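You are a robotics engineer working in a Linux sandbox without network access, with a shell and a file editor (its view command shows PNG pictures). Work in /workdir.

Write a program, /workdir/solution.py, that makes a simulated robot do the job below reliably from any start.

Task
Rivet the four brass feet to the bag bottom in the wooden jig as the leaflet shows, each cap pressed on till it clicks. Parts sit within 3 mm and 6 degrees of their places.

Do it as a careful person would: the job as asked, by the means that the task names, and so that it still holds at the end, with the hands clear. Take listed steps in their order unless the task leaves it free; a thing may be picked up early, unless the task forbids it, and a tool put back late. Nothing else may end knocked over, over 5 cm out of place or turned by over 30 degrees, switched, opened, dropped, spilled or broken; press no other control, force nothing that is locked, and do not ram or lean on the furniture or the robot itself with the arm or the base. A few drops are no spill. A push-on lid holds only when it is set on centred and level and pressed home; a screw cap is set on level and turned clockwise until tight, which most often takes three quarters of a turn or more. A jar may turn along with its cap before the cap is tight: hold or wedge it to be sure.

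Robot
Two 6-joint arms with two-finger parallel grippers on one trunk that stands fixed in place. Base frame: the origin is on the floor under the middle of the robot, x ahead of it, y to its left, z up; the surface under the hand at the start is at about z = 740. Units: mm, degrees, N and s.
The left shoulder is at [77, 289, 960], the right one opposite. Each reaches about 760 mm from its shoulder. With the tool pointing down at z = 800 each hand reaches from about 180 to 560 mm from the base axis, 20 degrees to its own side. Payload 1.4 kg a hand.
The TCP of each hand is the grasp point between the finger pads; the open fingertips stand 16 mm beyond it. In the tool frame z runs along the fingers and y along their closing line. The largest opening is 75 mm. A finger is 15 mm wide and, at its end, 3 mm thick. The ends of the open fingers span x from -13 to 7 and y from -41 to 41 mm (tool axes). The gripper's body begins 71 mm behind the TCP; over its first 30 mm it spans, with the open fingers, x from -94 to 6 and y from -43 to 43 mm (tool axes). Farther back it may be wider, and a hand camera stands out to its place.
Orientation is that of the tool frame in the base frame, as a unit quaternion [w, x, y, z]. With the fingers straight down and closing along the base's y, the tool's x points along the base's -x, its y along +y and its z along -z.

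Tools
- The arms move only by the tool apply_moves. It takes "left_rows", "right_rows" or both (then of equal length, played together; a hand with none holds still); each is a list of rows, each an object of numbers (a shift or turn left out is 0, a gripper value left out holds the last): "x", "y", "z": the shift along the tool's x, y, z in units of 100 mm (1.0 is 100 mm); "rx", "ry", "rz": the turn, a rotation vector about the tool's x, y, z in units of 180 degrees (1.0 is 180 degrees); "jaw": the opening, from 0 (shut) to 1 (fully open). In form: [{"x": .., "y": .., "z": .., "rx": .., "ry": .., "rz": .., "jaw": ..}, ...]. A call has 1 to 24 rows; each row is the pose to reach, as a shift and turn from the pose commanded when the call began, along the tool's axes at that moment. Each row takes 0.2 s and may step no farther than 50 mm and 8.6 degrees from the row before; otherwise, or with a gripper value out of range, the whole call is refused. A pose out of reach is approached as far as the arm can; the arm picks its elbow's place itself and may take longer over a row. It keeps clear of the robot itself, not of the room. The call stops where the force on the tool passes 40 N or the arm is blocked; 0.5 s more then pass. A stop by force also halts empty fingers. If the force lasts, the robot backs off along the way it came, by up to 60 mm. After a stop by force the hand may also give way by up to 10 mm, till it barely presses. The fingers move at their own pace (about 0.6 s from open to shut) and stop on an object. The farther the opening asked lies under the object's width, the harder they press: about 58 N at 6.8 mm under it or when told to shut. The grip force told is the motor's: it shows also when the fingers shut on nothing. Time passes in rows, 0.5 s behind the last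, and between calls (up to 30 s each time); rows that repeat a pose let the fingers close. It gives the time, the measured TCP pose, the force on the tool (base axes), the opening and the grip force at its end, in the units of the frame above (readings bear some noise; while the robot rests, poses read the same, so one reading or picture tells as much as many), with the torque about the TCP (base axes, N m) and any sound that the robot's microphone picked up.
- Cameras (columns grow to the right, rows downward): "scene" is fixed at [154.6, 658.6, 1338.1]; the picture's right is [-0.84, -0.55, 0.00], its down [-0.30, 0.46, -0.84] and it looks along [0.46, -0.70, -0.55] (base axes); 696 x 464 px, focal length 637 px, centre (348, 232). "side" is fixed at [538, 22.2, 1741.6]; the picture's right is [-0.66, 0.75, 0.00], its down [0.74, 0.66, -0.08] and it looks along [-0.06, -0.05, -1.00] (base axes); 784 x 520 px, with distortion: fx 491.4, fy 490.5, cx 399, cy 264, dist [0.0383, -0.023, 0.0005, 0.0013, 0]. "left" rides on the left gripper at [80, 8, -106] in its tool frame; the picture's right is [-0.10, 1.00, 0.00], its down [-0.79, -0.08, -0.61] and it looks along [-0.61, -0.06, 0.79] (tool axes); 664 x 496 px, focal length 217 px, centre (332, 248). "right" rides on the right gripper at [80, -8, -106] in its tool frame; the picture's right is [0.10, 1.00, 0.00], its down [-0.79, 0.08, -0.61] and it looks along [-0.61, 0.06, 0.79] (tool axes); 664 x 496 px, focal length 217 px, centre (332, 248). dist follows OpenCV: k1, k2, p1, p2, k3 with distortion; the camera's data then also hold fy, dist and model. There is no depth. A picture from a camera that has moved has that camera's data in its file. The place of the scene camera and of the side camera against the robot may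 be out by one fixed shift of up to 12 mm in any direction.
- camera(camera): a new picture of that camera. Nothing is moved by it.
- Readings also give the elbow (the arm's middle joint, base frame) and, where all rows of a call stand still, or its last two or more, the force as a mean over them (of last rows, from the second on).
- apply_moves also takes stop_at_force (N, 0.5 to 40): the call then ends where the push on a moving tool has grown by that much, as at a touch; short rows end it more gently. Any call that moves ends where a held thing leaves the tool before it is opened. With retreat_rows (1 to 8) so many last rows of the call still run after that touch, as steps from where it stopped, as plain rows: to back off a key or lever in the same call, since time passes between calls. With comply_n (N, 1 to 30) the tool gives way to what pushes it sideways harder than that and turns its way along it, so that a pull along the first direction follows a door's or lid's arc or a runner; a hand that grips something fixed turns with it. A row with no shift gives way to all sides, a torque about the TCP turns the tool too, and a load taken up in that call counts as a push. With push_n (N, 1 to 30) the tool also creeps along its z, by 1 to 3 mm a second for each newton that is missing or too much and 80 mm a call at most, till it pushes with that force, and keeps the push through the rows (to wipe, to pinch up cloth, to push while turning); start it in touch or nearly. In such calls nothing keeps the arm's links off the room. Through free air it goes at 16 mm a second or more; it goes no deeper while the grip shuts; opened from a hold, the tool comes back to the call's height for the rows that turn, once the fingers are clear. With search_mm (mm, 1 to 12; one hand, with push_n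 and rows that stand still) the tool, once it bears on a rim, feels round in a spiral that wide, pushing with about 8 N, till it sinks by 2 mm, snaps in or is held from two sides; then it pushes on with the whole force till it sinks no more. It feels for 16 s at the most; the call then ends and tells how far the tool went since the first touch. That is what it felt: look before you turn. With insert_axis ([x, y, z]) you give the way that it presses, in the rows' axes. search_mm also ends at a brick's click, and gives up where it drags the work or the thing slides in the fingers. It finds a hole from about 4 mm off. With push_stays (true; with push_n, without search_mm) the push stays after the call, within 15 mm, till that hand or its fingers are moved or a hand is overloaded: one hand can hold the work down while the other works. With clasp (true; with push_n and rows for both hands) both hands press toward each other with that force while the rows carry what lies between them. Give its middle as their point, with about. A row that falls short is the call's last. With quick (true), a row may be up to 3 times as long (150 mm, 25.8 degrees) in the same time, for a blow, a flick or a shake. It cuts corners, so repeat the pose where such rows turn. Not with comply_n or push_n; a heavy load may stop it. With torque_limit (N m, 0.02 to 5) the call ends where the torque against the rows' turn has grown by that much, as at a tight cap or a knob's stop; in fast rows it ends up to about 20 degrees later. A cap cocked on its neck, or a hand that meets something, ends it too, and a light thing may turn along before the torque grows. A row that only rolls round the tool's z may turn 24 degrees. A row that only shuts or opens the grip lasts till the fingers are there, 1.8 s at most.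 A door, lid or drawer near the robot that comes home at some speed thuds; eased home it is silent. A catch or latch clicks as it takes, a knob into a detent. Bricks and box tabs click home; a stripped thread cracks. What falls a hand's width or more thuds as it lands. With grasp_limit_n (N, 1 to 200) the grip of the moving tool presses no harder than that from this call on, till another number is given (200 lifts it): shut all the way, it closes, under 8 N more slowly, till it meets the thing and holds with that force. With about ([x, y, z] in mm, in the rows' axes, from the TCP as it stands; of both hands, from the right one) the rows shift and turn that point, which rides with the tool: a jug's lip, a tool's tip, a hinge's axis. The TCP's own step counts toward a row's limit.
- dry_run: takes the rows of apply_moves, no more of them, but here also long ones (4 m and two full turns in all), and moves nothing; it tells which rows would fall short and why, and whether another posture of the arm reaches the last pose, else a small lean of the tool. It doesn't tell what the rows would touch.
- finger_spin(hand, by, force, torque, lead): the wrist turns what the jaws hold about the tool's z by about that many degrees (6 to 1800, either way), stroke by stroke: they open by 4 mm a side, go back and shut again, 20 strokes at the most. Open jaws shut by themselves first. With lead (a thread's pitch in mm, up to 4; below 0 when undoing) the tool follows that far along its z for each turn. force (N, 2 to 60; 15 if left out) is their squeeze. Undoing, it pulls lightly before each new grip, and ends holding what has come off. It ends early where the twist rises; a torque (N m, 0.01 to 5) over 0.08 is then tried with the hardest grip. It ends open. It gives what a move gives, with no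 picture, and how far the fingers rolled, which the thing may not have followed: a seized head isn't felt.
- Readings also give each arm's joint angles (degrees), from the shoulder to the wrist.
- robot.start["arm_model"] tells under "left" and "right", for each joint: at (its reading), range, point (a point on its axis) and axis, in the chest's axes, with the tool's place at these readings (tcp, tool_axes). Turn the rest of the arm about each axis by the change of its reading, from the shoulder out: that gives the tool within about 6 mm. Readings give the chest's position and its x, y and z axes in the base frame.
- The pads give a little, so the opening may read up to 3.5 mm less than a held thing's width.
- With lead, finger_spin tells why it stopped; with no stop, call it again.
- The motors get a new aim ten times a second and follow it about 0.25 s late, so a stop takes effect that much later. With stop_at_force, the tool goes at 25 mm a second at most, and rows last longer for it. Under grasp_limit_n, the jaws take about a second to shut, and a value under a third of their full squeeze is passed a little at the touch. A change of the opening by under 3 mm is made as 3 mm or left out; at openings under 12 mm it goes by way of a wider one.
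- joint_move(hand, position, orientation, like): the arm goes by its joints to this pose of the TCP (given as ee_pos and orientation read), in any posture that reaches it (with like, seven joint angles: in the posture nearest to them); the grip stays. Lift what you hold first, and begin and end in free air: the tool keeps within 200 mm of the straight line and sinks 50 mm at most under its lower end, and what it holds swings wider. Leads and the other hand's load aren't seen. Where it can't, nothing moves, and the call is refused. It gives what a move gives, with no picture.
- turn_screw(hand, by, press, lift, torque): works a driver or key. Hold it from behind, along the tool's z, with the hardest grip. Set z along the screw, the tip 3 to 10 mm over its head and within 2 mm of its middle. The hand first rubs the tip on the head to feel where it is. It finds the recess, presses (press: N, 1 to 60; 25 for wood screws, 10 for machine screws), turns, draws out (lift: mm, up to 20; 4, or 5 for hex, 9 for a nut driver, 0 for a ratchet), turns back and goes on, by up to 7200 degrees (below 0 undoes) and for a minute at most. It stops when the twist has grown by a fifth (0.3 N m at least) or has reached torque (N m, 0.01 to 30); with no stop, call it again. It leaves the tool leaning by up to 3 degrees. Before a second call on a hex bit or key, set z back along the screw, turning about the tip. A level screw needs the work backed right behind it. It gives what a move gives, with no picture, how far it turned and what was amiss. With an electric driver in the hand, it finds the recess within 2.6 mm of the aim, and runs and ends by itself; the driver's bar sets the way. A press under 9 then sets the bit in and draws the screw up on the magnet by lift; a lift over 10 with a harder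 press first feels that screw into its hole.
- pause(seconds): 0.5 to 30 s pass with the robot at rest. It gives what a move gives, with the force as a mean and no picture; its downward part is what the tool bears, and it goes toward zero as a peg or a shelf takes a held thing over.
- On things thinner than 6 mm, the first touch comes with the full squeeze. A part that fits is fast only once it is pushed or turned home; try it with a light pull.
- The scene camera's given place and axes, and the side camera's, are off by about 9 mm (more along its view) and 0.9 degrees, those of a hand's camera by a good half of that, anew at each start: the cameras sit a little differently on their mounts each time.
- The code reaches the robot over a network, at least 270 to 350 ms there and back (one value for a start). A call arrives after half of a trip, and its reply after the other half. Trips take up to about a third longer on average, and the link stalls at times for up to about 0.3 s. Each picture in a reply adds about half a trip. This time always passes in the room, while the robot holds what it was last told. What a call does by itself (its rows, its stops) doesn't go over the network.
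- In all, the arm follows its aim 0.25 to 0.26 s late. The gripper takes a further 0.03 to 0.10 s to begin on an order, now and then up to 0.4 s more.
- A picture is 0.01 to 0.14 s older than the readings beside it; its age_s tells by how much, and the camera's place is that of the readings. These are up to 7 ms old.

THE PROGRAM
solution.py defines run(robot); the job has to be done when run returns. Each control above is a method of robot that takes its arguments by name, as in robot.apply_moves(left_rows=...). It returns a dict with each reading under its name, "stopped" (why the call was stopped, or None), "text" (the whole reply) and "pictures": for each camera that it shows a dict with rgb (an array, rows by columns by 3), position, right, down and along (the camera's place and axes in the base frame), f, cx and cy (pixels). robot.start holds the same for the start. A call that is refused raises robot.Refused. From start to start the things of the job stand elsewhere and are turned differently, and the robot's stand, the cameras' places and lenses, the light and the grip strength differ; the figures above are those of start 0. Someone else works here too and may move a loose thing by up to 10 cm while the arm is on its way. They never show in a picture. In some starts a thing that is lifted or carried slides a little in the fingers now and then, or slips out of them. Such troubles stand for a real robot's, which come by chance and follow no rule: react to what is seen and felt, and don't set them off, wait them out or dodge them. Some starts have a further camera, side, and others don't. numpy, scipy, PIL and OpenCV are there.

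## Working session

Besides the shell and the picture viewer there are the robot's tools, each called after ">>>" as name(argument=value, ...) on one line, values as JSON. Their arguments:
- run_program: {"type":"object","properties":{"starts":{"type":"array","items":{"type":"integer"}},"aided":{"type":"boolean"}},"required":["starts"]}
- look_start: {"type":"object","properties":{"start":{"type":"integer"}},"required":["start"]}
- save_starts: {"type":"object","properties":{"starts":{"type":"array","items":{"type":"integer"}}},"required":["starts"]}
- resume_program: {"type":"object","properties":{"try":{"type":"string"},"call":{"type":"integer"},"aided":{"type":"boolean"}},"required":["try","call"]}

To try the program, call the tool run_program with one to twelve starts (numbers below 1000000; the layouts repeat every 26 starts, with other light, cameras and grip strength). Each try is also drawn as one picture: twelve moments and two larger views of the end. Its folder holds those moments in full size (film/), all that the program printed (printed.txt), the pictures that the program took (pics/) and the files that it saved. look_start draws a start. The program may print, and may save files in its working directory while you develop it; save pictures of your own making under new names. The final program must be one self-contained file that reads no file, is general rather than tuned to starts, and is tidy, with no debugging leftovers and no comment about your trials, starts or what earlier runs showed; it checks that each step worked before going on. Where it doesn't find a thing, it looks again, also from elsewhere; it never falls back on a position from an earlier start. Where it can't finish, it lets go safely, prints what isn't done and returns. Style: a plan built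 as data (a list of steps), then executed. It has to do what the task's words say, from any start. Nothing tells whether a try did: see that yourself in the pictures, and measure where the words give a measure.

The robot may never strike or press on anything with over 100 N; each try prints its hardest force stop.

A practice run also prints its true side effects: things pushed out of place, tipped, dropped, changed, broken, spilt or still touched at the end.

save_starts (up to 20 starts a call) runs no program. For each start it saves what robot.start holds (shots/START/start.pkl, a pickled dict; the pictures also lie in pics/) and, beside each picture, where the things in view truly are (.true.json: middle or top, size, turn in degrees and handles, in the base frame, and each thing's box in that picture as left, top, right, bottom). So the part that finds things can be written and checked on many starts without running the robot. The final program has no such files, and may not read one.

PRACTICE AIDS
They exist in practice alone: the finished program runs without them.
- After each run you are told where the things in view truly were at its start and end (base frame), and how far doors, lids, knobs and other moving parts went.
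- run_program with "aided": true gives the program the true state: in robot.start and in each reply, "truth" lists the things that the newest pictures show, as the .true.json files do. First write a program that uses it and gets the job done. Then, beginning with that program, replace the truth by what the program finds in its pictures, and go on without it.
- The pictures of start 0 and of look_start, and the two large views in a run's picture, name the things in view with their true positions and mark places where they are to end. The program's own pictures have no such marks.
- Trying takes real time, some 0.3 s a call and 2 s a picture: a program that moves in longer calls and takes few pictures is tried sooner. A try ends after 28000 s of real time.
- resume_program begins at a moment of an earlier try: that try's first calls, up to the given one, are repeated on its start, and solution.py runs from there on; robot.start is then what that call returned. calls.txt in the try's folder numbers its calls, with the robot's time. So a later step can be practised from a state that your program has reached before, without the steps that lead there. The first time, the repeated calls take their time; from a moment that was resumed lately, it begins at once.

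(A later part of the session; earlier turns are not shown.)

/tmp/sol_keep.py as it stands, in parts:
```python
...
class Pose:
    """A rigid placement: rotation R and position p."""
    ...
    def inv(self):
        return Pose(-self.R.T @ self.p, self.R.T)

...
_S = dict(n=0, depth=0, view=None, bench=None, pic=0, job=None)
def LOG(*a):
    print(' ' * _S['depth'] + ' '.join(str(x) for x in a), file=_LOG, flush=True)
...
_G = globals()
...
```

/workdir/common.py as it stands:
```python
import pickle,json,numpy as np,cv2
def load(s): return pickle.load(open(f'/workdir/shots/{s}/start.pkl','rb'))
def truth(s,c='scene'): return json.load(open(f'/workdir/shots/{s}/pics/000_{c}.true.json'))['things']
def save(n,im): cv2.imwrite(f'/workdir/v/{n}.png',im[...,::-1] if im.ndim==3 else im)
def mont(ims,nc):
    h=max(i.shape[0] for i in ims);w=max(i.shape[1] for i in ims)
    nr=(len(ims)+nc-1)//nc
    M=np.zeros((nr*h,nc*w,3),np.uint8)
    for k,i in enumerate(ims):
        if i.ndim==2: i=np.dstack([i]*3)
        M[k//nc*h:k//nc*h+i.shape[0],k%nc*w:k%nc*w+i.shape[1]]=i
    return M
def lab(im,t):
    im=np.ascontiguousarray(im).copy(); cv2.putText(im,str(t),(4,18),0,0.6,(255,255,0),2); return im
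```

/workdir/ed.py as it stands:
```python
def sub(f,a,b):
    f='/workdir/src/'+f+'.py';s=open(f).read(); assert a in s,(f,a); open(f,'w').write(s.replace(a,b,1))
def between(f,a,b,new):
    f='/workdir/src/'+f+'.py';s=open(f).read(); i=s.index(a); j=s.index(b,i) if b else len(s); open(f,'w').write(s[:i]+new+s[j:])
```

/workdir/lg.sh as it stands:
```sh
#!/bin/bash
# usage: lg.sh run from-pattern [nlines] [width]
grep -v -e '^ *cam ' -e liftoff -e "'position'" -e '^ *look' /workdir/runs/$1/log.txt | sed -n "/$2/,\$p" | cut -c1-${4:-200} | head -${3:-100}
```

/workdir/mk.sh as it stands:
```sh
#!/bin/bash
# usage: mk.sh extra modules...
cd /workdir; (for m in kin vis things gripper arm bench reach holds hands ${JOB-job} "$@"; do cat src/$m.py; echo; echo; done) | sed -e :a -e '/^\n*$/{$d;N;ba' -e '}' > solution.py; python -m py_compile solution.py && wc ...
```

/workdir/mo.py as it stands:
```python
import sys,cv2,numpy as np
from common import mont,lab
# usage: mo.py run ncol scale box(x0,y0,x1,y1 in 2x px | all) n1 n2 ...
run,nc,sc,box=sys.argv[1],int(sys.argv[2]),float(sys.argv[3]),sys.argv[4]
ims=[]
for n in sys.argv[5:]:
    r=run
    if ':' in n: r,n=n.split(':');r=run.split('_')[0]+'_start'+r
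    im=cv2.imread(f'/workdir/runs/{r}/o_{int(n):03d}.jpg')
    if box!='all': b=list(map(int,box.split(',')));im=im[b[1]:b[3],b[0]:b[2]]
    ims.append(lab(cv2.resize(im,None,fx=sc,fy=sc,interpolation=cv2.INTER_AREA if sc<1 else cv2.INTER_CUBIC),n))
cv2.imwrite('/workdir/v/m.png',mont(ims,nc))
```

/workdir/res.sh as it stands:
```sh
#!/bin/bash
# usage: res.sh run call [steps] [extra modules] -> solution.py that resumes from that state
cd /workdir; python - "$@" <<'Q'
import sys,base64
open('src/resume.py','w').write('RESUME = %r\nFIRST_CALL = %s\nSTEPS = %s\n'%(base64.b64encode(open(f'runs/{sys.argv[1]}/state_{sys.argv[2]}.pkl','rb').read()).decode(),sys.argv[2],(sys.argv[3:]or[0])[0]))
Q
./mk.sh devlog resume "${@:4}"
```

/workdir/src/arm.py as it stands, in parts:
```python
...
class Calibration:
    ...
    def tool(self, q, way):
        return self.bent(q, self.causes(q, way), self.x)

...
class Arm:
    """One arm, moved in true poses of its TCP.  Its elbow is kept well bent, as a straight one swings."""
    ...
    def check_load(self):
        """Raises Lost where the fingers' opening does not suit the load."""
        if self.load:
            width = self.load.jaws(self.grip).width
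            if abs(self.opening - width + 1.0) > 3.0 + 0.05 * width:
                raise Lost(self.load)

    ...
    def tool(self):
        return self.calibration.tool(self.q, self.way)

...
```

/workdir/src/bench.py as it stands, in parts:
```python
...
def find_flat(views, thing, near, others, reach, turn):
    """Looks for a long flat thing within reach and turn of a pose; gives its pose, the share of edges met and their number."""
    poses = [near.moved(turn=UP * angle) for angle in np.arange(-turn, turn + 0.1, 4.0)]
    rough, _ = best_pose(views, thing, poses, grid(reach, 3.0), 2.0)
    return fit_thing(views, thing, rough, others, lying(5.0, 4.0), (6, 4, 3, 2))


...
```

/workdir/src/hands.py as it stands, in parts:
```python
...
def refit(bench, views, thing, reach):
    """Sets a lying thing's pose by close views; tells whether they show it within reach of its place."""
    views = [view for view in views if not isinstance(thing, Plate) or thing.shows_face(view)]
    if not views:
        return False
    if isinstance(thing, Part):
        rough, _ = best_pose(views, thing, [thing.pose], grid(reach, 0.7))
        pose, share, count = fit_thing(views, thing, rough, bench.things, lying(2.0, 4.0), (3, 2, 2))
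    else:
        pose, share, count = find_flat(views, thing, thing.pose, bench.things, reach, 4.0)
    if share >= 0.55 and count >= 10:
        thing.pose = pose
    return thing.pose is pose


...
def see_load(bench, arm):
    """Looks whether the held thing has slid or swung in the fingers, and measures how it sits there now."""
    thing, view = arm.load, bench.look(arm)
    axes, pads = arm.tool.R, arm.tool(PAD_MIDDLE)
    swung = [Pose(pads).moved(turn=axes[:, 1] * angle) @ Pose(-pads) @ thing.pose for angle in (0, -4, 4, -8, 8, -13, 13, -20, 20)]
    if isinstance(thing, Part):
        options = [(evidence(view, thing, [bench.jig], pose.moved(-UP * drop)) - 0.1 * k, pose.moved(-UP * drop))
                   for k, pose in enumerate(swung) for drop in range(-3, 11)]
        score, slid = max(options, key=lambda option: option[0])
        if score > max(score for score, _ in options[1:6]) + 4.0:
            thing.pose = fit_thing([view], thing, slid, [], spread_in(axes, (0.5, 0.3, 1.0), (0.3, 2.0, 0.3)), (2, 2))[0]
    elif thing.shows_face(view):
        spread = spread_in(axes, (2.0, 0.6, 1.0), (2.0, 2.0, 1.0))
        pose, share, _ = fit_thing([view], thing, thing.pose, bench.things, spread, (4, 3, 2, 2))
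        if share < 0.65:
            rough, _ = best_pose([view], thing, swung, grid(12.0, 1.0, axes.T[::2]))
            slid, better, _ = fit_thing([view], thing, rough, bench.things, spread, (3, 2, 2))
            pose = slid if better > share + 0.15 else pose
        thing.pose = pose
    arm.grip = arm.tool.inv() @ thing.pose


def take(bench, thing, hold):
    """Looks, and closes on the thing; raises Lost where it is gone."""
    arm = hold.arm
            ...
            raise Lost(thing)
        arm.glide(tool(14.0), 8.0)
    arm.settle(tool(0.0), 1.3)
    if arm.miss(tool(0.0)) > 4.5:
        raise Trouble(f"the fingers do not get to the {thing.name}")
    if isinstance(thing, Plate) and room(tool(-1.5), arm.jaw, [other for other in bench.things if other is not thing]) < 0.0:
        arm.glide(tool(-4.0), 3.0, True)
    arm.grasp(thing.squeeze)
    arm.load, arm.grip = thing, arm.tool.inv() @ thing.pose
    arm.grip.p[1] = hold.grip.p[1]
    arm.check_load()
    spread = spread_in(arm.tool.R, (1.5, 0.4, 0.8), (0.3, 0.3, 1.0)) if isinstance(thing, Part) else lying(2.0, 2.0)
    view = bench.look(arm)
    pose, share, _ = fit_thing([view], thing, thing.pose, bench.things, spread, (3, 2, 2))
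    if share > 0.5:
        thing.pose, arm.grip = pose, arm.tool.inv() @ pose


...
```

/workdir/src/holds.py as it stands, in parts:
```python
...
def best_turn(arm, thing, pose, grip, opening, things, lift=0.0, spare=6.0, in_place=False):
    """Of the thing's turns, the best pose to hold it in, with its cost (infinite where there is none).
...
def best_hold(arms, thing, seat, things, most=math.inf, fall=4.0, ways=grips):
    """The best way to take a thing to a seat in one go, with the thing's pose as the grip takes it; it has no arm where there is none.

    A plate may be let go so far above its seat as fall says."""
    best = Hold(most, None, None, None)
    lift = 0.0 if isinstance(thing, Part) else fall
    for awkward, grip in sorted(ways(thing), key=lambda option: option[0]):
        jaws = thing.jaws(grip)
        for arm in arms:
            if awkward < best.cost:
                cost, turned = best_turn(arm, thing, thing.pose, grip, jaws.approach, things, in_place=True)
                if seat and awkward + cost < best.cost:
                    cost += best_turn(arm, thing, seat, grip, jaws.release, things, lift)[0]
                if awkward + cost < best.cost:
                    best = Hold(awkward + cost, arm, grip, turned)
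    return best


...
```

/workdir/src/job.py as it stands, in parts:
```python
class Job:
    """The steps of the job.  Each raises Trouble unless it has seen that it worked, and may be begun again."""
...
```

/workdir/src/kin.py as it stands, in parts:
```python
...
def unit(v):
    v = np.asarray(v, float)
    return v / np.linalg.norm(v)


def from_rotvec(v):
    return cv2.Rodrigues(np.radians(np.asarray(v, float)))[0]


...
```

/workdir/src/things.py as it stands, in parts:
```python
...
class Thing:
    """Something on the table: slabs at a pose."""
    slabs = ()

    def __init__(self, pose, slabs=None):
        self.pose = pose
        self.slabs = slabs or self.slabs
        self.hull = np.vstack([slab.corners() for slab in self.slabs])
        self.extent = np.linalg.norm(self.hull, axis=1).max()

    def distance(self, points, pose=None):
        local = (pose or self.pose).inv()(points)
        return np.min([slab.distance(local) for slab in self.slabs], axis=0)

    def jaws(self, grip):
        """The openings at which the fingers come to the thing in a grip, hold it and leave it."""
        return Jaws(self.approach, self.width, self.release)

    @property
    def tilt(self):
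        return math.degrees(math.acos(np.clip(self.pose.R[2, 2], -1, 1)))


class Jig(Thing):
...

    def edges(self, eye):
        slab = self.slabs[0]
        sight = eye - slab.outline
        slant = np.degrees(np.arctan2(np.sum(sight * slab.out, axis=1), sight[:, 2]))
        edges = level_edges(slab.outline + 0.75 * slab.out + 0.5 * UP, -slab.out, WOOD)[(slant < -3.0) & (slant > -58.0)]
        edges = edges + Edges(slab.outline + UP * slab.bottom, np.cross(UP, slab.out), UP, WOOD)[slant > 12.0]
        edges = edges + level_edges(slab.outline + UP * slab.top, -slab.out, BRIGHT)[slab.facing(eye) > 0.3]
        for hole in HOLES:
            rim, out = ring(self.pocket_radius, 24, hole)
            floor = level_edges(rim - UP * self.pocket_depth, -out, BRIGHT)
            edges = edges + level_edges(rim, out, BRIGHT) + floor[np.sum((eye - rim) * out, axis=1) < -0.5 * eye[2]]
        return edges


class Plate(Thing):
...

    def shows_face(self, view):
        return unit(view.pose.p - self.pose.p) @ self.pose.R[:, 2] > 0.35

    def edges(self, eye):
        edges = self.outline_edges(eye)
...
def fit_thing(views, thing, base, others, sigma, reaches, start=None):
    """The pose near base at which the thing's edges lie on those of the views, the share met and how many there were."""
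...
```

>>> resume_program(try="024_start12", call=193, aided=true)

```text
start 12: the program ran to its end; ended at 754 s after 103 calls; force stops 0; side effects: none; picture: runs/027_start12/film.png
truly, at the start (base frame, mm): red bottom panel middle [606.0, -120.0, 755.0], turned -96.0 degrees; bottom stiffener middle [692.0, -128.0, 756.0], turned -96.0 degrees; brass bag foot middle [575.0, -273.0, 754.0], turned 49.0 degrees; brass bag foot middle [579.0, 176.0, 754.0], turned -79.0 degrees; brass bag foot middle [689.0, 74.0, 754.0], turned -19.0 degrees; brass bag foot middle [432.0, 15.0, 754.0], turned 29.0 degrees; rivet cap middle [399.0, -101.0, 746.0], turned -18.0 degrees; rivet cap middle [421.0, -394.0, 746.0], turned 86.0 degrees; rivet cap middle [401.0, -171.0, 746.0], turned 73.0 degrees; rivet cap middle [351.0, -332.0, 746.0], turned 91.0 degrees; cord lock spring middle [510.0, 293.0, 755.0], turned -90.0 degrees; black cord lock plunger middle [510.0, 237.0, 763.0], turned -90.0 degrees; cord lock spring middle [570.0, 293.0, 755.0], turned -90.0 degrees; spring block middle [570.0, 265.0, 746.0], turned -90.0 degrees; teal cord lock plunger middle [570.0, 237.0, 763.0], turned -90.0 degrees; cord lock spring middle [630.0, 293.0, 755.0], turned -90.0 degrees
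truly, at the end (base frame, mm): red bottom panel middle [549.0, -118.0, 764.0], turned -94.0 degrees; bottom stiffener middle [692.0, -128.0, 756.0], turned -96.0 degrees; brass bag foot middle [525.0, -45.0, 764.0], turned 79.0 degrees; brass bag foot middle [494.0, -195.0, 764.0], turned -138.0 degrees; brass bag foot middle [494.0, -45.0, 764.0], turned -69.0 degrees; brass bag foot middle [525.0, -195.0, 765.0], turned 1.0 degrees; rivet cap middle [399.0, -101.0, 746.0], turned -18.0 degrees; rivet cap middle [421.0, -394.0, 746.0], turned 86.0 degrees; rivet cap middle [401.0, -171.0, 746.0], turned 73.0 degrees; rivet cap middle [351.0, -332.0, 746.0], turned 91.0 degrees; cord lock spring middle [510.0, 293.0, 755.0], turned -90.0 degrees; black cord lock plunger middle [510.0, 237.0, 763.0], turned -90.0 degrees; cord lock spring middle [570.0, 293.0, 755.0], turned -90.0 degrees; spring block middle [570.0, 265.0, 746.0], turned -90.0 degrees; barrel block middle [570.0, 655.0, 746.0], turned -90.0 degrees; teal cord lock plunger middle [570.0, 237.0, 763.0], turned -90.0 degrees
lay the red panel on the feet: the red panel is not where it was
lay the red panel on the feet: the red panel is not where it was
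lay the red panel on the feet: the red panel is not where it was
lay the red panel on the feet: the red panel is not where it was
lay the red panel on the feet: the red panel is not where it was
lay the red panel on the feet: the red panel is not where it was
Not done: lay the red panel on the feet
calls 296 cpu 182
```

```bash
cd /workdir; ./lg.sh 027_start12 '==' 30 200; ls runs/027_start12 | grep o_ | head -8
```

```text
== lay the red panel on the feet #193
 TAKE left red panel at [ 570. -138.  762.] cost 2.5 lean12 roll41 yaw-98 grip [ 3.2  3.7 34.2] q [ 51.  62.  67.   6. 108. -51.]
  !! take Lost('the red panel is not where it was')
 RECOVER #198 Lost('the red panel is not where it was')
 TRUTH [('tom panel', [549.0, -118.0, 764.0], -94.0, 33), ('stiffener', [692.0, -128.0, 756.0], -96.0, 0), (' bag foot', [525.0, -45.0, 764.0], 79.0, 0), (' bag foot', [494.0, -195.0, 764.0], -138.0, 
 TAKE left red panel at [ 570. -138.  762.] cost 2.5 lean12 roll41 yaw-98 grip [ 3.2  3.7 34.2] q [ 51.  62.  67.   6. 108. -51.]
  !! take Lost('the red panel is not where it was')
 RECOVER #215 Lost('the red panel is not where it was')
 TRUTH [('tom panel', [549.0, -118.0, 764.0], -94.0, 33), ('stiffener', [692.0, -128.0, 756.0], -96.0, 0), (' bag foot', [525.0, -45.0, 764.0], 79.0, 0), (' bag foot', [494.0, -195.0, 764.0], -138.0, 
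 TAKE left red panel at [ 570. -139.  762.] cost 2.5 lean12 roll41 yaw-98 grip [ 3.2  3.7 34.2] q [ 51.  63.  67.   7. 108. -50.]
  !! take Lost('the red panel is not where it was')
 RECOVER #232 Lost('the red panel is not where it was')
 TRUTH [('tom panel', [549.0, -118.0, 764.0], -94.0, 33), ('stiffener', [692.0, -128.0, 756.0], -96.0, 0), (' bag foot', [525.0, -45.0, 764.0], 79.0, 0), (' bag foot', [494.0, -195.0, 764.0], -138.0, 
 TAKE left red panel at [ 570. -138.  762.] cost 2.5 lean12 roll41 yaw-98 grip [ 3.2  3.7 34.2] q [ 51.  62.  67.   6. 108. -50.]
  !! take Lost('the red panel is not where it was')
 RECOVER #249 Lost('the red panel is not where it was')
 TRUTH [('tom panel', [549.0, -118.0, 764.0], -94.0, 33), ('stiffener', [692.0, -128.0, 756.0], -96.0, 0), (' bag foot', [525.0, -45.0, 764.0], 79.0, 0), (' bag foot', [494.0, -195.0, 764.0], -138.0, 
 TAKE left red panel at [ 570. -139.  762.] cost 2.5 lean12 roll41 yaw-98 grip [ 3.2  3.7 34.2] q [ 51.  63.  66.   7. 108. -50.]
  !! take Lost('the red panel is not where it was')
 RECOVER #266 Lost('the red panel is not where it was')
 TRUTH [('tom panel', [549.0, -118.0, 764.0], -94.0, 33), ('stiffener', [692.0, -128.0, 756.0], -96.0, 0), (' bag foot', [525.0, -45.0, 764.0], 79.0, 0), (' bag foot', [494.0, -195.0, 764.0], -138.0, 
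 TAKE left red panel at [ 570. -138.  762.] cost 2.5 lean12 roll41 yaw-98 grip [ 3.2  3.7 34.2] q [ 51.  63.  67.   7. 108. -50.]
  !! take Lost('the red panel is not where it was')
 RECOVER #283 Lost('the red panel is not where it was')
 TRUTH [('tom panel', [549.0, -118.0, 764.0], -94.0, 33), ('stiffener', [692.0, -128.0, 756.0], -96.0, 0), (' bag foot', [525.0, -45.0, 764.0], 79.0, 0), (' bag foot', [494.0, -195.0, 764.0], -138.0, 
== take the hands clear #295
TRUTH [('tom panel', [549.0, -118.0, 764.0], -94.0, 33), ('stiffener', [692.0, -128.0, 756.0], -96.0, 0), (' bag foot', [525.0, -45.0, 764.0], 79.0, 0), (' bag foot', [494.0, -195.0, 764.0], -138.0, 0
o_196.jpg
o_198.jpg
o_204.jpg
o_206.jpg
o_208.jpg
o_210.jpg
o_213.jpg
o_215.jpg
```

```bash
cd /workdir; python mo.py 027_start12 2 0.55 all 196 198 204 208
```

```text
(no output)
```

View /workdir/v/m.png

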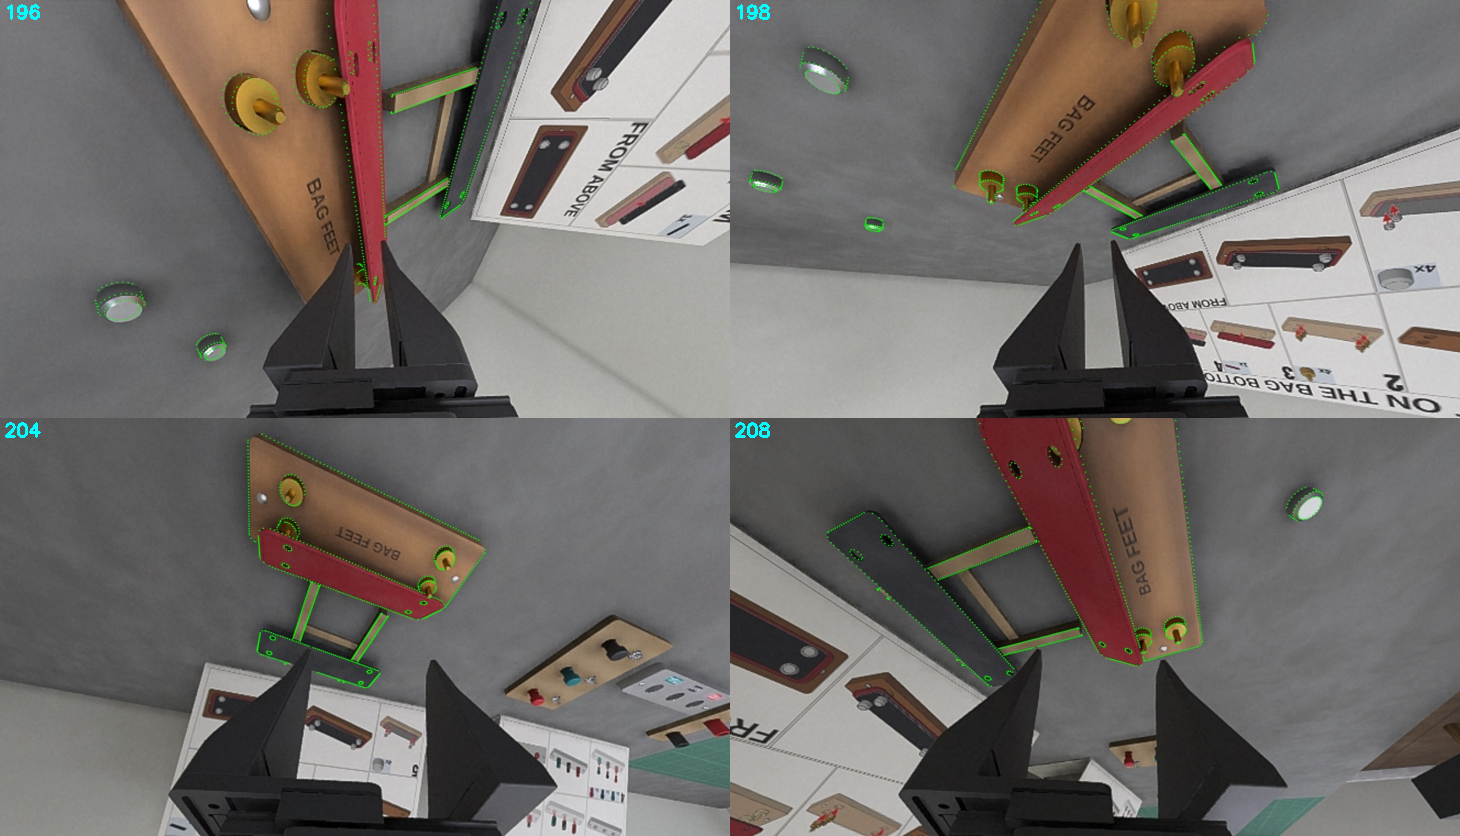

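```bash
cd /workdir; python - <<'Q'
from ed import *
sub('things','''    def shows_face(self, view):
        return unit(view.pose.p - self.pose.p) @ self.pose.R[:, 2] > 0.35

''','')
sub('hands','''    views = [view for view in views if not isinstance(thing, Plate) or thing.shows_face(view)]
''','')
sub('hands','elif thing.shows_face(view):','else:')
sub('hands','''    else:
        pose, share, count = find_flat(views, thing, thing.pose''','''    elif thing.tilt > 15.0:
        pose, share, count = fit_thing(views, thing, thing.pose, bench.things, np.full(6, 1.0), (3, 2, 2))
    else:
        pose, share, count = find_flat(views, thing, thing.pose''')
Q
./res.sh 024_start12 193 1
```

```text
2169 solution.py
```

>>> resume_program(try="024_start12", call=193, aided=true)

```text
start 12: the program ran to its end; ended at 475 s after 56 calls; force stops 0; side effects: none; picture: runs/028_start12/film.png
truly, at the start (base frame, mm): red bottom panel middle [606.0, -120.0, 755.0], turned -96.0 degrees; bottom stiffener middle [692.0, -128.0, 756.0], turned -96.0 degrees; brass bag foot middle [575.0, -273.0, 754.0], turned 49.0 degrees; brass bag foot middle [579.0, 176.0, 754.0], turned -79.0 degrees; brass bag foot middle [689.0, 74.0, 754.0], turned -19.0 degrees; brass bag foot middle [432.0, 15.0, 754.0], turned 29.0 degrees; rivet cap middle [399.0, -101.0, 746.0], turned -18.0 degrees; rivet cap middle [421.0, -394.0, 746.0], turned 86.0 degrees; rivet cap middle [401.0, -171.0, 746.0], turned 73.0 degrees; rivet cap middle [351.0, -332.0, 746.0], turned 91.0 degrees; cord lock spring middle [510.0, 293.0, 755.0], turned -90.0 degrees; black cord lock plunger middle [510.0, 237.0, 763.0], turned -90.0 degrees; cord lock spring middle [570.0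, 293.0, 755.0], turned -90.0 degrees; spring block middle [570.0, 265.0, 746.0], turned -90.0 degrees; teal cord lock plunger middle [570.0, 237.0, 763.0], turned -90.0 degrees; cord lock spring middle [630.0, 293.0, 755.0], turned -90.0 degrees
truly, at the end (base frame, mm): red bottom panel middle [511.0, -119.0, 765.0], turned -90.0 degrees; bottom stiffener middle [693.0, -128.0, 756.0], turned -95.0 degrees; brass bag foot middle [526.0, -45.0, 764.0], turned 79.0 degrees; brass bag foot middle [494.0, -195.0, 764.0], turned -138.0 degrees; brass bag foot middle [494.0, -44.0, 764.0], turned -69.0 degrees; brass bag foot middle [526.0, -195.0, 764.0], turned 0.0 degrees; rivet cap middle [399.0, -101.0, 746.0], turned -18.0 degrees; rivet cap middle [421.0, -394.0, 746.0], turned 86.0 degrees; rivet cap middle [401.0, -171.0, 746.0], turned 73.0 degrees; rivet cap middle [351.0, -332.0, 746.0], turned 91.0 degrees; cord lock spring middle [510.0, 293.0, 755.0], turned -90.0 degrees; black cord lock plunger middle [510.0, 237.0, 763.0], turned -90.0 degrees; cord lock spring middle [570.0, 293.0, 755.0], turned -90.0 degrees; spring block middle [570.0, 265.0, 746.0], turned -90.0 degrees; barrel block middle [570.0, 655.0, 746.0], turned -90.0 degrees; teal cord lock plunger middle [570.0, 237.0, 763.0], turned -90.0 degrees
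All four feet are riveted.
calls 249 cpu 31
```

```bash
cd /workdir; ./lg.sh 028_start12 '==' 45 170 | grep -v '^ *fit'; python mo.py 028_start12 3 0.4 all $(ls runs/028_start12 | grep o_ | sed -e 's/o_//' -e 's/.jpg//' | sed -n '3,8p')
```

```text
== lay the red panel on the feet #193
 TAKE left red panel at [ 570. -138.  762.] cost 2.5 lean12 roll41 yaw-98 grip [ 3.2  3.7 34.2] q [ 51.  62.  67.   6. 108. -51.]
  glide #197 t361 F[-1.  1.  0.] w17.4 g0 to [ 536.7 -132.3  797.2] err [ 2.02  2.26  0.49 -0.24  0.38  0.18]
  glide #199 t363 F[-1. -0. -0.] w17.4 g0 to [ 545.6 -132.1  786.5] err [ 0.71  0.41  0.62  0.17 -0.08  0.01]
  CALL #200 t365 F[-0. -1.  1.] w2.4 g24 {'grasp_limit_n': 15.0} [] [520.2, -123.1, 800.3]
 glide #202 t367 F[-0. -0. -1.] w2.3 g24 to [ 549.4 -133.6  811.6] err [-1.14  1.45 -7.35  0.47  0.4   0.08]
   load at [ 574.7 -136.5  781.6] tilt 34.9 grip [ 4.25  4.13 34.02]
 PUT red panel at [ 630.2 -137.4  766.2]
    load at [ 629.1 -136.2  783.3] tilt 25.6 grip [ 4.74  4.37 34.05]
  glide #206 t372 F[ 0. -2.  0.] w2.3 g24 to [ 600.5 -134.4  790.8] err [ 0.77 -2.6   6.29 -0.57 -0.06 -0.15]
    load at [ 632.1 -138.9  779.5] tilt 24.7 grip [ 5.46  4.5  34.05]
  glide #208 t374 F[0. 1. 0.] w2.3 g24 to [ 600.3 -135.3  786.9] err [ 2.83 -1.7   9.12 -0.89 -1.03  0.12]
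  glide #209 t376 F[-1.  1.  2.] w2.3 g24 to [ 600.3 -135.3  786.9] err [ 3.42 -2.38  8.66 -0.67 -0.91  0.32]
  glide #210 t377 F[ 0. -1.  0.] w2.3 g24 to [ 600.3 -135.3  786.9] err [ 4.06 -2.54  7.86 -1.   -1.61  0.31]
  glide #211 t378 F[-1.  1.  1.] w2.3 g24 to [ 600.3 -135.3  786.9] err [ 4.09 -2.48  7.49 -1.08 -1.32  0.31]
  glide #212 t380 F[-1.  0.  1.] w2.3 g24 to [ 600.3 -135.3  783.4] err [ 4.69 -3.25  9.89 -1.26 -1.7   0.27]
    load at [ 636.2 -141.   777.9] tilt 20.5 grip [ 5.92  5.45 34.  ]
 TAKE right red panel at [ 628. -142.  754.] cost 4.5 lean-25 roll3 yaw-87 grip [ 0.4 -0.1 15.2] q [ 6. 75. 41. 55. 65. 98.]
  glide #227 t439 F[-1. -0. -0.] w75.0 g0 to [ 626.6 -148.4  781.6] err [-0.73  0.77  1.16 -0.08  0.03  0.1 ]
  glide #229 t441 F[-1. -1.  1.] w75.0 g0 to [ 627.2 -148.2  767.6] err [ 0.93  0.58  0.54 -0.08  0.03  0.12]
  CALL #230 t442 F[ 3.  0. -0.] w60.0 g0 {'grasp_limit_n': 15.0} [] [605.2, -126.4, 773.5]
  CALL #231 t444 F[2. 0. 1.] w57.4 g13 {'grasp_limit_n': 15.0} [] [605.4, -126.8, 773.5]
 glide #233 t446 F[-1.  0. -0.] w57.4 g13 to [ 627.4 -147.7  791.8] err [-1.65  0.03 -1.13 -0.06  0.33 -0.03]
   load at [ 625.4 -142.7  775.7] tilt 0.5 grip [-1.19 -0.11 15.99]
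 PUT red panel at [ 532.1 -141.5  764.3]
    load at [ 532.4 -144.3  796.2] tilt 2.4 grip [-2.42 -0.36 17.  ]
  glide #237 t453 F[0. 0. 0.] w57.1 g12 to [ 531.9 -147.   802.6] err [-0.43 -0.93 -0.7  -0.12 -0.03  0.05]
    load at [ 531.2 -143.   785.4] tilt 0.6 grip [-2.22 -0.39 17.4 ]
  glide #239 t454 F[-1. -0. -0.] w57.1 g12 to [ 532.1 -147.4  798.8] err [-1.26 -0.24 -0.46 -0.41  0.08 -0.08]
  glide #240 t456 F[-1.  0. -1.] w57.1 g12 to [ 532.1 -147.4  798.8] err [ 0.38 -0.22  0.4  -0.23 -0.05 -0.14]
  glide #241 t458 F[-0. -1.  1.] w57.1 g12 to [ 532.1 -147.4  778.3] err [ 0.53  0.75  5.26  0.08 -0.08  0.  ]
```

View /workdir/v/m.png

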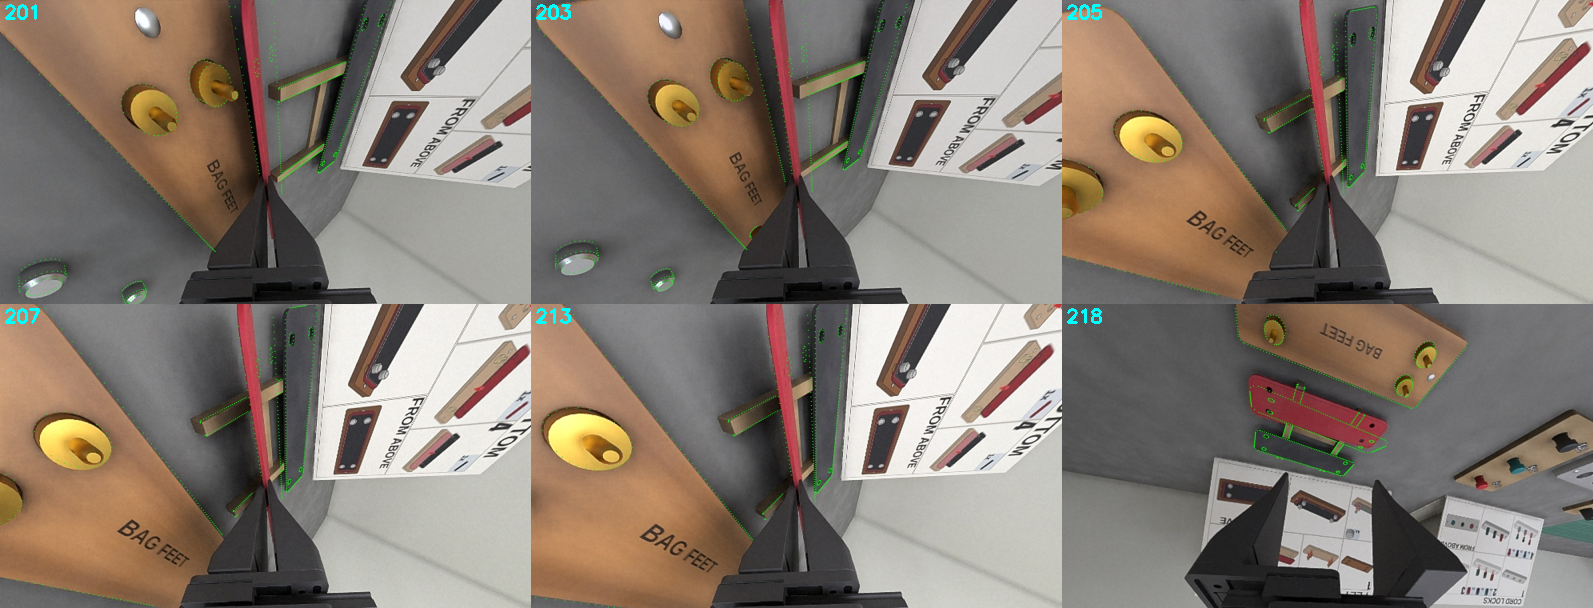

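```bash
cd /workdir; python - <<'Q'
from ed import *
between('things','''    def jaws(self, grip):
        by_faces''','''    def edges(self, eye):
        edges = self.outline_edges''','''    @staticmethod
    def by_faces(grip):
        return abs(grip.R[1, 2]) > 0.7

    def jaws(self, grip):
        return Jaws(17.0, self.height, 70.0) if self.by_faces(grip) else super().jaws(grip)

    def squeezed(self, grip):
        if not self.by_faces(grip):
            return grip
        across = np.sign(grip.R[1, 2]) * np.array([0.0, 1.0, 0.0])
        turn = from_rotvec(np.degrees(np.cross(grip.R[:, 2], across)))
        return Pose(grip.p * (1.0, 0.0, 1.0) - across * self.height / 2, turn @ grip.R)

''')
sub('things','''    @property
    def tilt(self):''','''    def squeezed(self, grip):
        """How the thing sits in a grip once the fingers are shut."""
        return grip

    @property
    def tilt(self):''')
sub('holds','best_turn(arm, thing, seat, grip, jaws.release','best_turn(arm, thing, seat, thing.squeezed(grip), jaws.release')
sub('hands','''    arm.load, arm.grip = thing, arm.tool.inv() @ thing.pose
    arm.grip.p[1] = hold.grip.p[1]
    arm.check_load()
''','''    grip = arm.tool.inv() @ thing.pose
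    grip.p[1] = hold.grip.p[1]
    arm.load, arm.grip = thing, thing.squeezed(grip)
    arm.check_load()
''')
Q
cat > src/probe6.py <<'Q'
import random as _random
_D = dict(at=None, rng=None, left={}, after=0)
_CHANCE = dict(Foot=1, Cap=1, Panel=1, Stiffener=1)
_play0, _carry0 = Arm.play, Job.carry
def _play(arm, path, **options):
    if arm.load and _D['at'] is not None and not options:
        if _D['at'] < len(path):
            k, _D['at'] = _D['at'], None
            if k: _play0(arm, path[:k])
            load, jaw = arm.load, arm.jaw
            LOG('DROP', load.name, load.pose.p.round(), 'row', k, 'of', len(path))
            arm.load, arm.jaw = None, min(load.jaws(arm.grip).width + 8.0, 75.0)
            _play0(arm, path[k:k + 2])
            arm.jaw = jaw
            _play0(arm, (path[k + 2:] or path[-1:]) + path[-1:] * 5)
            arm.load = load
            load.pose = arm.tool @ arm.grip
            arm.check_load()
            return None
        _D['at'] -= len(path)
    return _play0(arm, path, **options)
def _carry(job, thing, hold, seat, entry=0.0):
    if _D['rng'] is None: _D['rng'] = _random.Random(int(job.bench.jig.pose.p.sum() * 1000) + _G.get('SEED', 0))
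    name, step = type(thing).__name__, _S['step'].goal
    _D['at'] = None
    if entry and _D['left'].setdefault(step, DROPS[name]) > 0 and _D['rng'].random() < (1.0 if isinstance(thing, Plate) else 0.5):
        _D['left'][step] -= 1
        rows = np.linalg.norm(thing.pose.p - seat.p) / 25.0 + 6
        _D['at'] = _D['rng'].randint(4, int(rows) + 8)
    try: return _carry0(job, thing, hold, seat, entry)
    finally: _D['at'] = None
Arm.play, Job.carry = _play, _carry
DROPS = dict(Foot=1, Cap=1, Panel=1, Stiffener=1)
Q
cat > sm.sh <<'Q'
#!/bin/bash
# usage: sm.sh rundir... : short story of the troubles
cd /workdir; for r in "$@"; do echo "--- $r"; python - $r <<'P'
import sys,re,ast
step=None;last=None
for l in open('runs/'+sys.argv[1]+'/log.txt'):
    s=l.strip()
    if s.startswith('=='): step=s; continue
    out=None
    if s.startswith(('DROP','RECOVER','stray','Traceback')): out=s[:110]
    if s.startswith('DROP'): last=s.split()[1:3]
    if s.startswith('RECOVER'): what='foot' if 'foot' in s else 'cap' if 'cap' in s else 'plate'
    if s.startswith('TRUTH') and 'what' in globals() and what:
        T=ast.literal_eval(s[6:])
        if what=='plate': out='  T '+str([(t[0][-5:],*map(int,t[1]),t[2],t[3]) for t in T if t[0][-5:] in('panel','fener',' rest') or t[3]])
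        else: out='  T '+str([(*map(int,t[1]),t[3]) for t in T if what in t[0]])
        what=None
    if out:
        if step: print(step); step=None
        print(' ',out)
P
done
Q
chmod +x sm.sh; ./mk.sh devlog probe6
```

```text
2214 solution.py
```

>>> run_program(starts=[5,6,8], aided=true)

```text
start 5: the program ran to its end; ended at 419 s after 194 calls; force stops 0; side effects: none; picture: runs/029_start5/film.png
truly, at the start (base frame, mm): red bottom panel middle [562.0, -4.0, 755.0], turned -98.0 degrees; bottom stiffener middle [648.0, -16.0, 756.0], turned -98.0 degrees; brass bag foot middle [348.0, 127.0, 754.0], turned 160.0 degrees; brass bag foot middle [376.0, 261.0, 754.0], turned 83.0 degrees; brass bag foot middle [556.0, 206.0, 754.0], turned -92.0 degrees; brass bag foot middle [449.0, 122.0, 754.0], turned -20.0 degrees; rivet cap middle [349.0, -213.0, 746.0], turned -170.0 degrees; rivet cap middle [615.0, -192.0, 746.0], turned 11.0 degrees; rivet cap middle [533.0, -135.0, 746.0], turned -134.0 degrees; rivet cap middle [423.0, -231.0, 746.0], turned -80.0 degrees; black cord lock plunger middle [460.0, 287.0, 763.0], turned -90.0 degrees; teal cord lock plunger middle [520.0, 287.0, 763.0], turned -90.0 degrees; cord lock spring middle [460.0, 343.0, 755.0], turned -90.0 degrees; spring block middle [520.0, 315.0, 746.0], turned -90.0 degrees; cord lock spring middle [520.0, 343.0, 755.0], turned -90.0 degrees; red cord lock plunger middle [580.0, 287.0, 763.0], turned -90.0 degrees
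truly, at the end (base frame, mm): red bottom panel middle [562.0, -4.0, 755.0], turned -98.0 degrees; bottom stiffener middle [648.0, -16.0, 756.0], turned -98.0 degrees; brass bag foot middle [476.0, -145.0, 764.0], turned 94.0 degrees; brass bag foot middle [408.0, -157.0, 749.0], turned -30.0 degrees; brass bag foot middle [556.0, 206.0, 754.0], turned -92.0 degrees; brass bag foot middle [449.0, 122.0, 754.0], turned -20.0 degrees; rivet cap middle [349.0, -213.0, 746.0], turned -170.0 degrees; rivet cap middle [615.0, -192.0, 746.0], turned 11.0 degrees; rivet cap middle [533.0, -135.0, 746.0], turned -134.0 degrees; rivet cap middle [423.0, -231.0, 746.0], turned -80.0 degrees; cord lock spring middle [460.0, 343.0, 755.0], turned -90.0 degrees; black cord lock plunger middle [460.0, 287.0, 763.0], turned -90.0 degrees; cord lock spring middle [520.0, 343.0, 755.0], turned -90.0 degrees; teal cord lock plunger middle [520.0, 287.0, 763.0], turned -90.0 degrees; spring block middle [520.0, 315.0, 746.0], turned -90.0 degrees; cord lock spring middle [580.0, 343.0, 755.0], turned -90.0 degrees
stand foot 1 in its pocket: the foot is not where it was
stand foot 2 in its pocket: the foot is not where it was
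stand foot 2 in its pocket: the foot is not where it was
stand foot 2 in its pocket: neither hand can take the foot
stand foot 2 in its pocket: neither hand can take the foot
stand foot 2 in its pocket: neither hand can take the foot
stand foot 2 in its pocket: neither hand can take the foot
Not done: stand foot 2 in its pocket; stand foot 3 in its pocket; stand foot 4 in its pocket; lay the red panel on the feet; lay the stiffener on the panel; put the panel rest back; press cap 1 on till it clicks; press cap 2 on till it clicks; press cap 3 on till it clicks; press cap 4 on till it clicks; see that the bottom lies flat in the jig
calls 194 cpu 90

start 6: the program ran to its end; ended at 436 s after 223 calls; force stops 0; side effects: none; picture: runs/029_start6/film.png
truly, at the start (base frame, mm): red bottom panel middle [561.0, -23.0, 755.0], turned -94.0 degrees; bottom stiffener middle [648.0, -29.0, 756.0], turned -94.0 degrees; brass bag foot middle [350.0, -58.0, 754.0], turned 25.0 degrees; brass bag foot middle [488.0, 162.0, 754.0], turned -57.0 degrees; brass bag foot middle [329.0, -13.0, 754.0], turned -153.0 degrees; brass bag foot middle [578.0, 170.0, 754.0], turned 93.0 degrees; rivet cap middle [361.0, 113.0, 746.0], turned -143.0 degrees; rivet cap middle [473.0, -213.0, 746.0], turned 78.0 degrees; rivet cap middle [395.0, -161.0, 746.0], turned 125.0 degrees; rivet cap middle [434.0, -260.0, 746.0], turned 0.0 degrees; black cord lock plunger middle [460.0, 337.0, 763.0], turned -90.0 degrees; teal cord lock plunger middle [520.0, 337.0, 763.0], turned -90.0 degrees; cord lock spring middle [460.0, 393.0, 755.0], turned -90.0 degrees; spring block middle [520.0, 365.0, 746.0], turned -90.0 degrees; cord lock spring middle [520.0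, 393.0, 755.0], turned -90.0 degrees; red cord lock plunger middle [580.0, 337.0, 763.0], turned -90.0 degrees
truly, at the end (base frame, mm): red bottom panel middle [561.0, -23.0, 755.0], turned -94.0 degrees; bottom stiffener middle [648.0, -29.0, 756.0], turned -94.0 degrees; brass bag foot middle [445.0, -95.0, 764.0], turned -55.0 degrees; brass bag foot middle [476.0, 55.0, 764.0], turned -67.0 degrees; brass bag foot middle [476.0, -95.0, 764.0], turned -164.0 degrees; brass bag foot middle [578.0, 87.0, 749.0], turned 67.0 degrees; rivet cap middle [361.0, 113.0, 746.0], turned -143.0 degrees; rivet cap middle [473.0, -213.0, 746.0], turned 78.0 degrees; rivet cap middle [395.0, -161.0, 746.0], turned 125.0 degrees; rivet cap middle [434.0, -260.0, 746.0], turned 0.0 degrees; cord lock spring middle [460.0, 393.0, 755.0], turned -90.0 degrees; black cord lock plunger middle [460.0, 337.0, 763.0], turned -90.0 degrees; cord lock spring middle [520.0, 393.0, 755.0], turned -90.0 degrees; teal cord lock plunger middle [520.0, 337.0, 763.0], turned -90.0 degrees; spring block middle [520.0, 365.0, 746.0], turned -90.0 degrees; cord lock spring middle [580.0, 393.0, 755.0], turned -90.0 degrees
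stand foot 1 in its pocket: the foot is not where it was
stand foot 3 in its pocket: the foot is not where it was
stand foot 4 in its pocket: the foot is not where it was
stand foot 4 in its pocket: neither hand can take the foot
stand foot 4 in its pocket: neither hand can take the foot
stand foot 4 in its pocket: neither hand can take the foot
stand foot 4 in its pocket: neither hand can take the foot
stand foot 4 in its pocket: neither hand can take the foot
Not done: stand foot 4 in its pocket; lay the red panel on the feet; lay the stiffener on the panel; put the panel rest back; press cap 1 on till it clicks; press cap 2 on till it clicks; press cap 3 on till it clicks; press cap 4 on till it clicks; see that the bottom lies flat in the jig
calls 223 cpu 82

start 8: the program ran to its end; ended at 945 s after 423 calls; force stops 0; side effects: none; picture: runs/029_start8/film.png
truly, at the start (base frame, mm): red bottom panel middle [548.0, -38.0, 755.0], turned -92.0 degrees; bottom stiffener middle [635.0, -40.0, 756.0], turned -92.0 degrees; brass bag foot middle [279.0, 20.0, 754.0], turned 12.0 degrees; brass bag foot middle [326.0, 57.0, 754.0], turned 164.0 degrees; brass bag foot middle [399.0, 80.0, 754.0], turned -31.0 degrees; brass bag foot middle [416.0, 215.0, 754.0], turned -121.0 degrees; rivet cap middle [307.0, -78.0, 746.0], turned -90.0 degrees; rivet cap middle [402.0, -297.0, 746.0], turned 85.0 degrees; rivet cap middle [343.0, -261.0, 746.0], turned 24.0 degrees; rivet cap middle [490.0, -216.0, 746.0], turned 24.0 degrees; panel rest middle [593.0, -39.0, 747.0], turned -92.0 degrees; black cord lock plunger middle [460.0, 287.0, 763.0], turned -90.0 degrees; teal cord lock plunger middle [520.0, 287.0, 763.0], turned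 -90.0 degrees; cord lock spring middle [460.0, 343.0, 755.0], turned -90.0 degrees; spring block middle [520.0, 315.0, 746.0], turned -90.0 degrees
truly, at the end (base frame, mm): red bottom panel middle [461.0, -69.0, 765.0], turned 90.0 degrees; bottom stiffener middle [531.0, -132.0, 764.0], turned -34.0 degrees; brass bag foot middle [476.0, -145.0, 764.0], turned -19.0 degrees; brass bag foot middle [476.0, 5.0, 764.0], turned 145.0 degrees; brass bag foot middle [444.0, -145.0, 764.0], turned -65.0 degrees; rivet cap middle [307.0, -78.0, 746.0], turned -90.0 degrees; rivet cap middle [402.0, -297.0, 746.0], turned 85.0 degrees; rivet cap middle [343.0, -261.0, 746.0], turned 24.0 degrees; rivet cap middle [366.0, -91.0, 746.0], turned 38.0 degrees; cord lock spring middle [460.0, 343.0, 755.0], turned -90.0 degrees; black cord lock plunger middle [460.0, 287.0, 763.0], turned -90.0 degrees; cord lock spring middle [520.0, 343.0, 755.0], turned -90.0 degrees; teal cord lock plunger middle [520.0, 287.0, 763.0], turned -90.0 degrees; spring block middle [520.0, 315.0, 746.0], turned -90.0 degrees; cord lock spring middle [580.0, 343.0, 755.0], turned -90.0 degrees; panel rest middle [566.0, -239.0, 747.0], turned -116.0 degrees
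stand foot 1 in its pocket: the foot is not where it was
stand foot 1 in its pocket: the foot is not where it was
lay the red panel on the feet: the red panel is not where it was
lay the red panel on the feet: the red panel is not where it was
lay the stiffener on the panel: the stiffener is not where it was
lay the stiffener on the panel: neither hand can take the stiffener
lay the stiffener on the panel: neither hand can take the stiffener
lay the stiffener on the panel: neither hand can take the stiffener
lay the stiffener on the panel: neither hand can take the stiffener
lay the stiffener on the panel: neither hand can take the stiffener
Not done: lay the stiffener on the panel; put the panel rest back; press cap 1 on till it clicks; press cap 2 on till it clicks; press cap 3 on till it clicks; press cap 4 on till it clicks; see that the bottom lies flat in the jig
calls 423 cpu 262
```

```bash
cd /workdir; ./sm.sh 029_start5 029_start6 029_start8 | awk '!s[$0]++' | grep -v neither
```

```text
--- 029_start5
== stand foot 1 in its pocket #36
  RECOVER #58 Lost('the foot is not where it was')
    T [(479, -141, 766, 34), (376, 261, 754, 0), (556, 206, 754, 0), (449, 122, 754, 0)]
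  stray (array([ 464. , -126.5,  754.6]), array([0.46, 0.35, 0.82]), 35)
  stray (array([360.5, -59.7, 740. ]), array([-0., -0.,  1.]), 0)
== stand foot 2 in its pocket #116
  DROP foot [425. 219. 790.] row 5 of 16
  RECOVER #129 Lost('the foot is not where it was')
    T [(476, -145, 764, 0), (375, 261, 777, 0), (556, 206, 754, 0), (449, 122, 754, 0)]
  stray (array([445.9, 217.4, 749. ]), array([ 1.  , -0.02, -0.  ]), 90)
  stray (array([358.7, -39.4, 749. ]), array([ 0.75, -0.67, -0.  ]), 90)
  RECOVER #173 Lost('the foot is not where it was')
    T [(476, -145, 764, 0), (408, -157, 749, 90), (556, 206, 754, 0), (449, 122, 754, 0)]
  stray (array([ 407.6, -125.2,  749. ]), array([-0.51, -0.86, -0.  ]), 90)
--- 029_start6
  DROP foot [410. -54. 781.] row 5 of 10
  RECOVER #48 Lost('the foot is not where it was')
    T [(350, -57, 776, 1), (488, 162, 754, 0), (329, -13, 754, 0), (578, 170, 754, 0)]
  stray (array([390.6, -55.6, 749. ]), array([-1.  , -0.07, -0.  ]), 90)
  stray (array([361.2, -40.2, 740. ]), array([-0., -0.,  1.]), 0)
== stand foot 2 in its pocket #110
  DROP foot [461.  68. 758.] row 1 of 7
== stand foot 3 in its pocket #136
  DROP foot [390. -49. 784.] row 2 of 5
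  RECOVER #149 Lost('the foot is not where it was')
    T [(371, -47, 776, 0), (476, 55, 764, 0), (476, -95, 764, 0), (578, 170, 754, 0)]
  stray (array([386.4, -49.8, 740. ]), array([-0., -0.,  1.]), 0)
== stand foot 4 in its pocket #184
  DROP foot [512. 125. 810.] row 6 of 14
  RECOVER #198 Lost('the foot is not where it was')
    T [(445, -95, 764, 0), (476, 55, 764, 0), (476, -95, 764, 0), (578, 172, 773, 0)]
  stray (array([548.1, 111.7, 749.9]), array([ 0.94, -0.33, -0.05]), 93)
    T [(445, -95, 764, 0), (476, 55, 764, 0), (476, -95, 764, 0), (578, 87, 749, 90)]
--- 029_start8
  DROP foot [ 465. -139.  773.] row 9 of 10
    T [(279, 19, 775, 0), (326, 57, 754, 0), (399, 80, 754, 0), (416, 215, 754, 0)]
  stray (array([ 465.4, -141.3,  751.8]), array([0.27, 0.27, 0.93]), 22)
  RECOVER #67 Lost('the foot is not where it was')
    T [(478, -143, 766, 24), (326, 57, 754, 0), (399, 80, 754, 0), (416, 215, 754, 0)]
  stray (array([ 465.3, -141.3,  752. ]), array([0.26, 0.27, 0.93]), 22)
  stray (array([361.9, -58.9, 740. ]), array([-0., -0.,  1.]), 0)
== lay the red panel on the feet #205
  DROP red panel [543. -35. 827.] row 3 of 39
  RECOVER #224 Lost('the red panel is not where it was')
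    T [('panel', 545, -36, 755, -87.0, 0), ('fener', 635, -40, 756, -92.0, 0), (' rest', 593, -39, 747, -92.0, 0)]
  RECOVER #250 Lost('the red panel is not where it was')
    T [('panel', 520, -30, 768, -68.0, 26), ('fener', 635, -40, 756, -92.0, 0), (' rest', 593, -39, 747, -92.0, 0)]
== lay the stiffener on the panel #312
  DROP stiffener [ 516. -153.  823.] row 15 of 39
  RECOVER #340 Lost('the stiffener is not where it was')
    T [('panel', 461, -69, 765, 90.0, 0), ('fener', 531, -132, 764, -34.0, 7), (' rest', 566, -239, 747, -116.0, 0)]
    T [('panel', 461, -69, 765, 90.0, 0), ('fener', 531, -132, 764, -34.0, 7), ('t cap', 366, -91, 746, 38.0, 1), (' rest', 566, -239, 747, -116.0, 0)]
```

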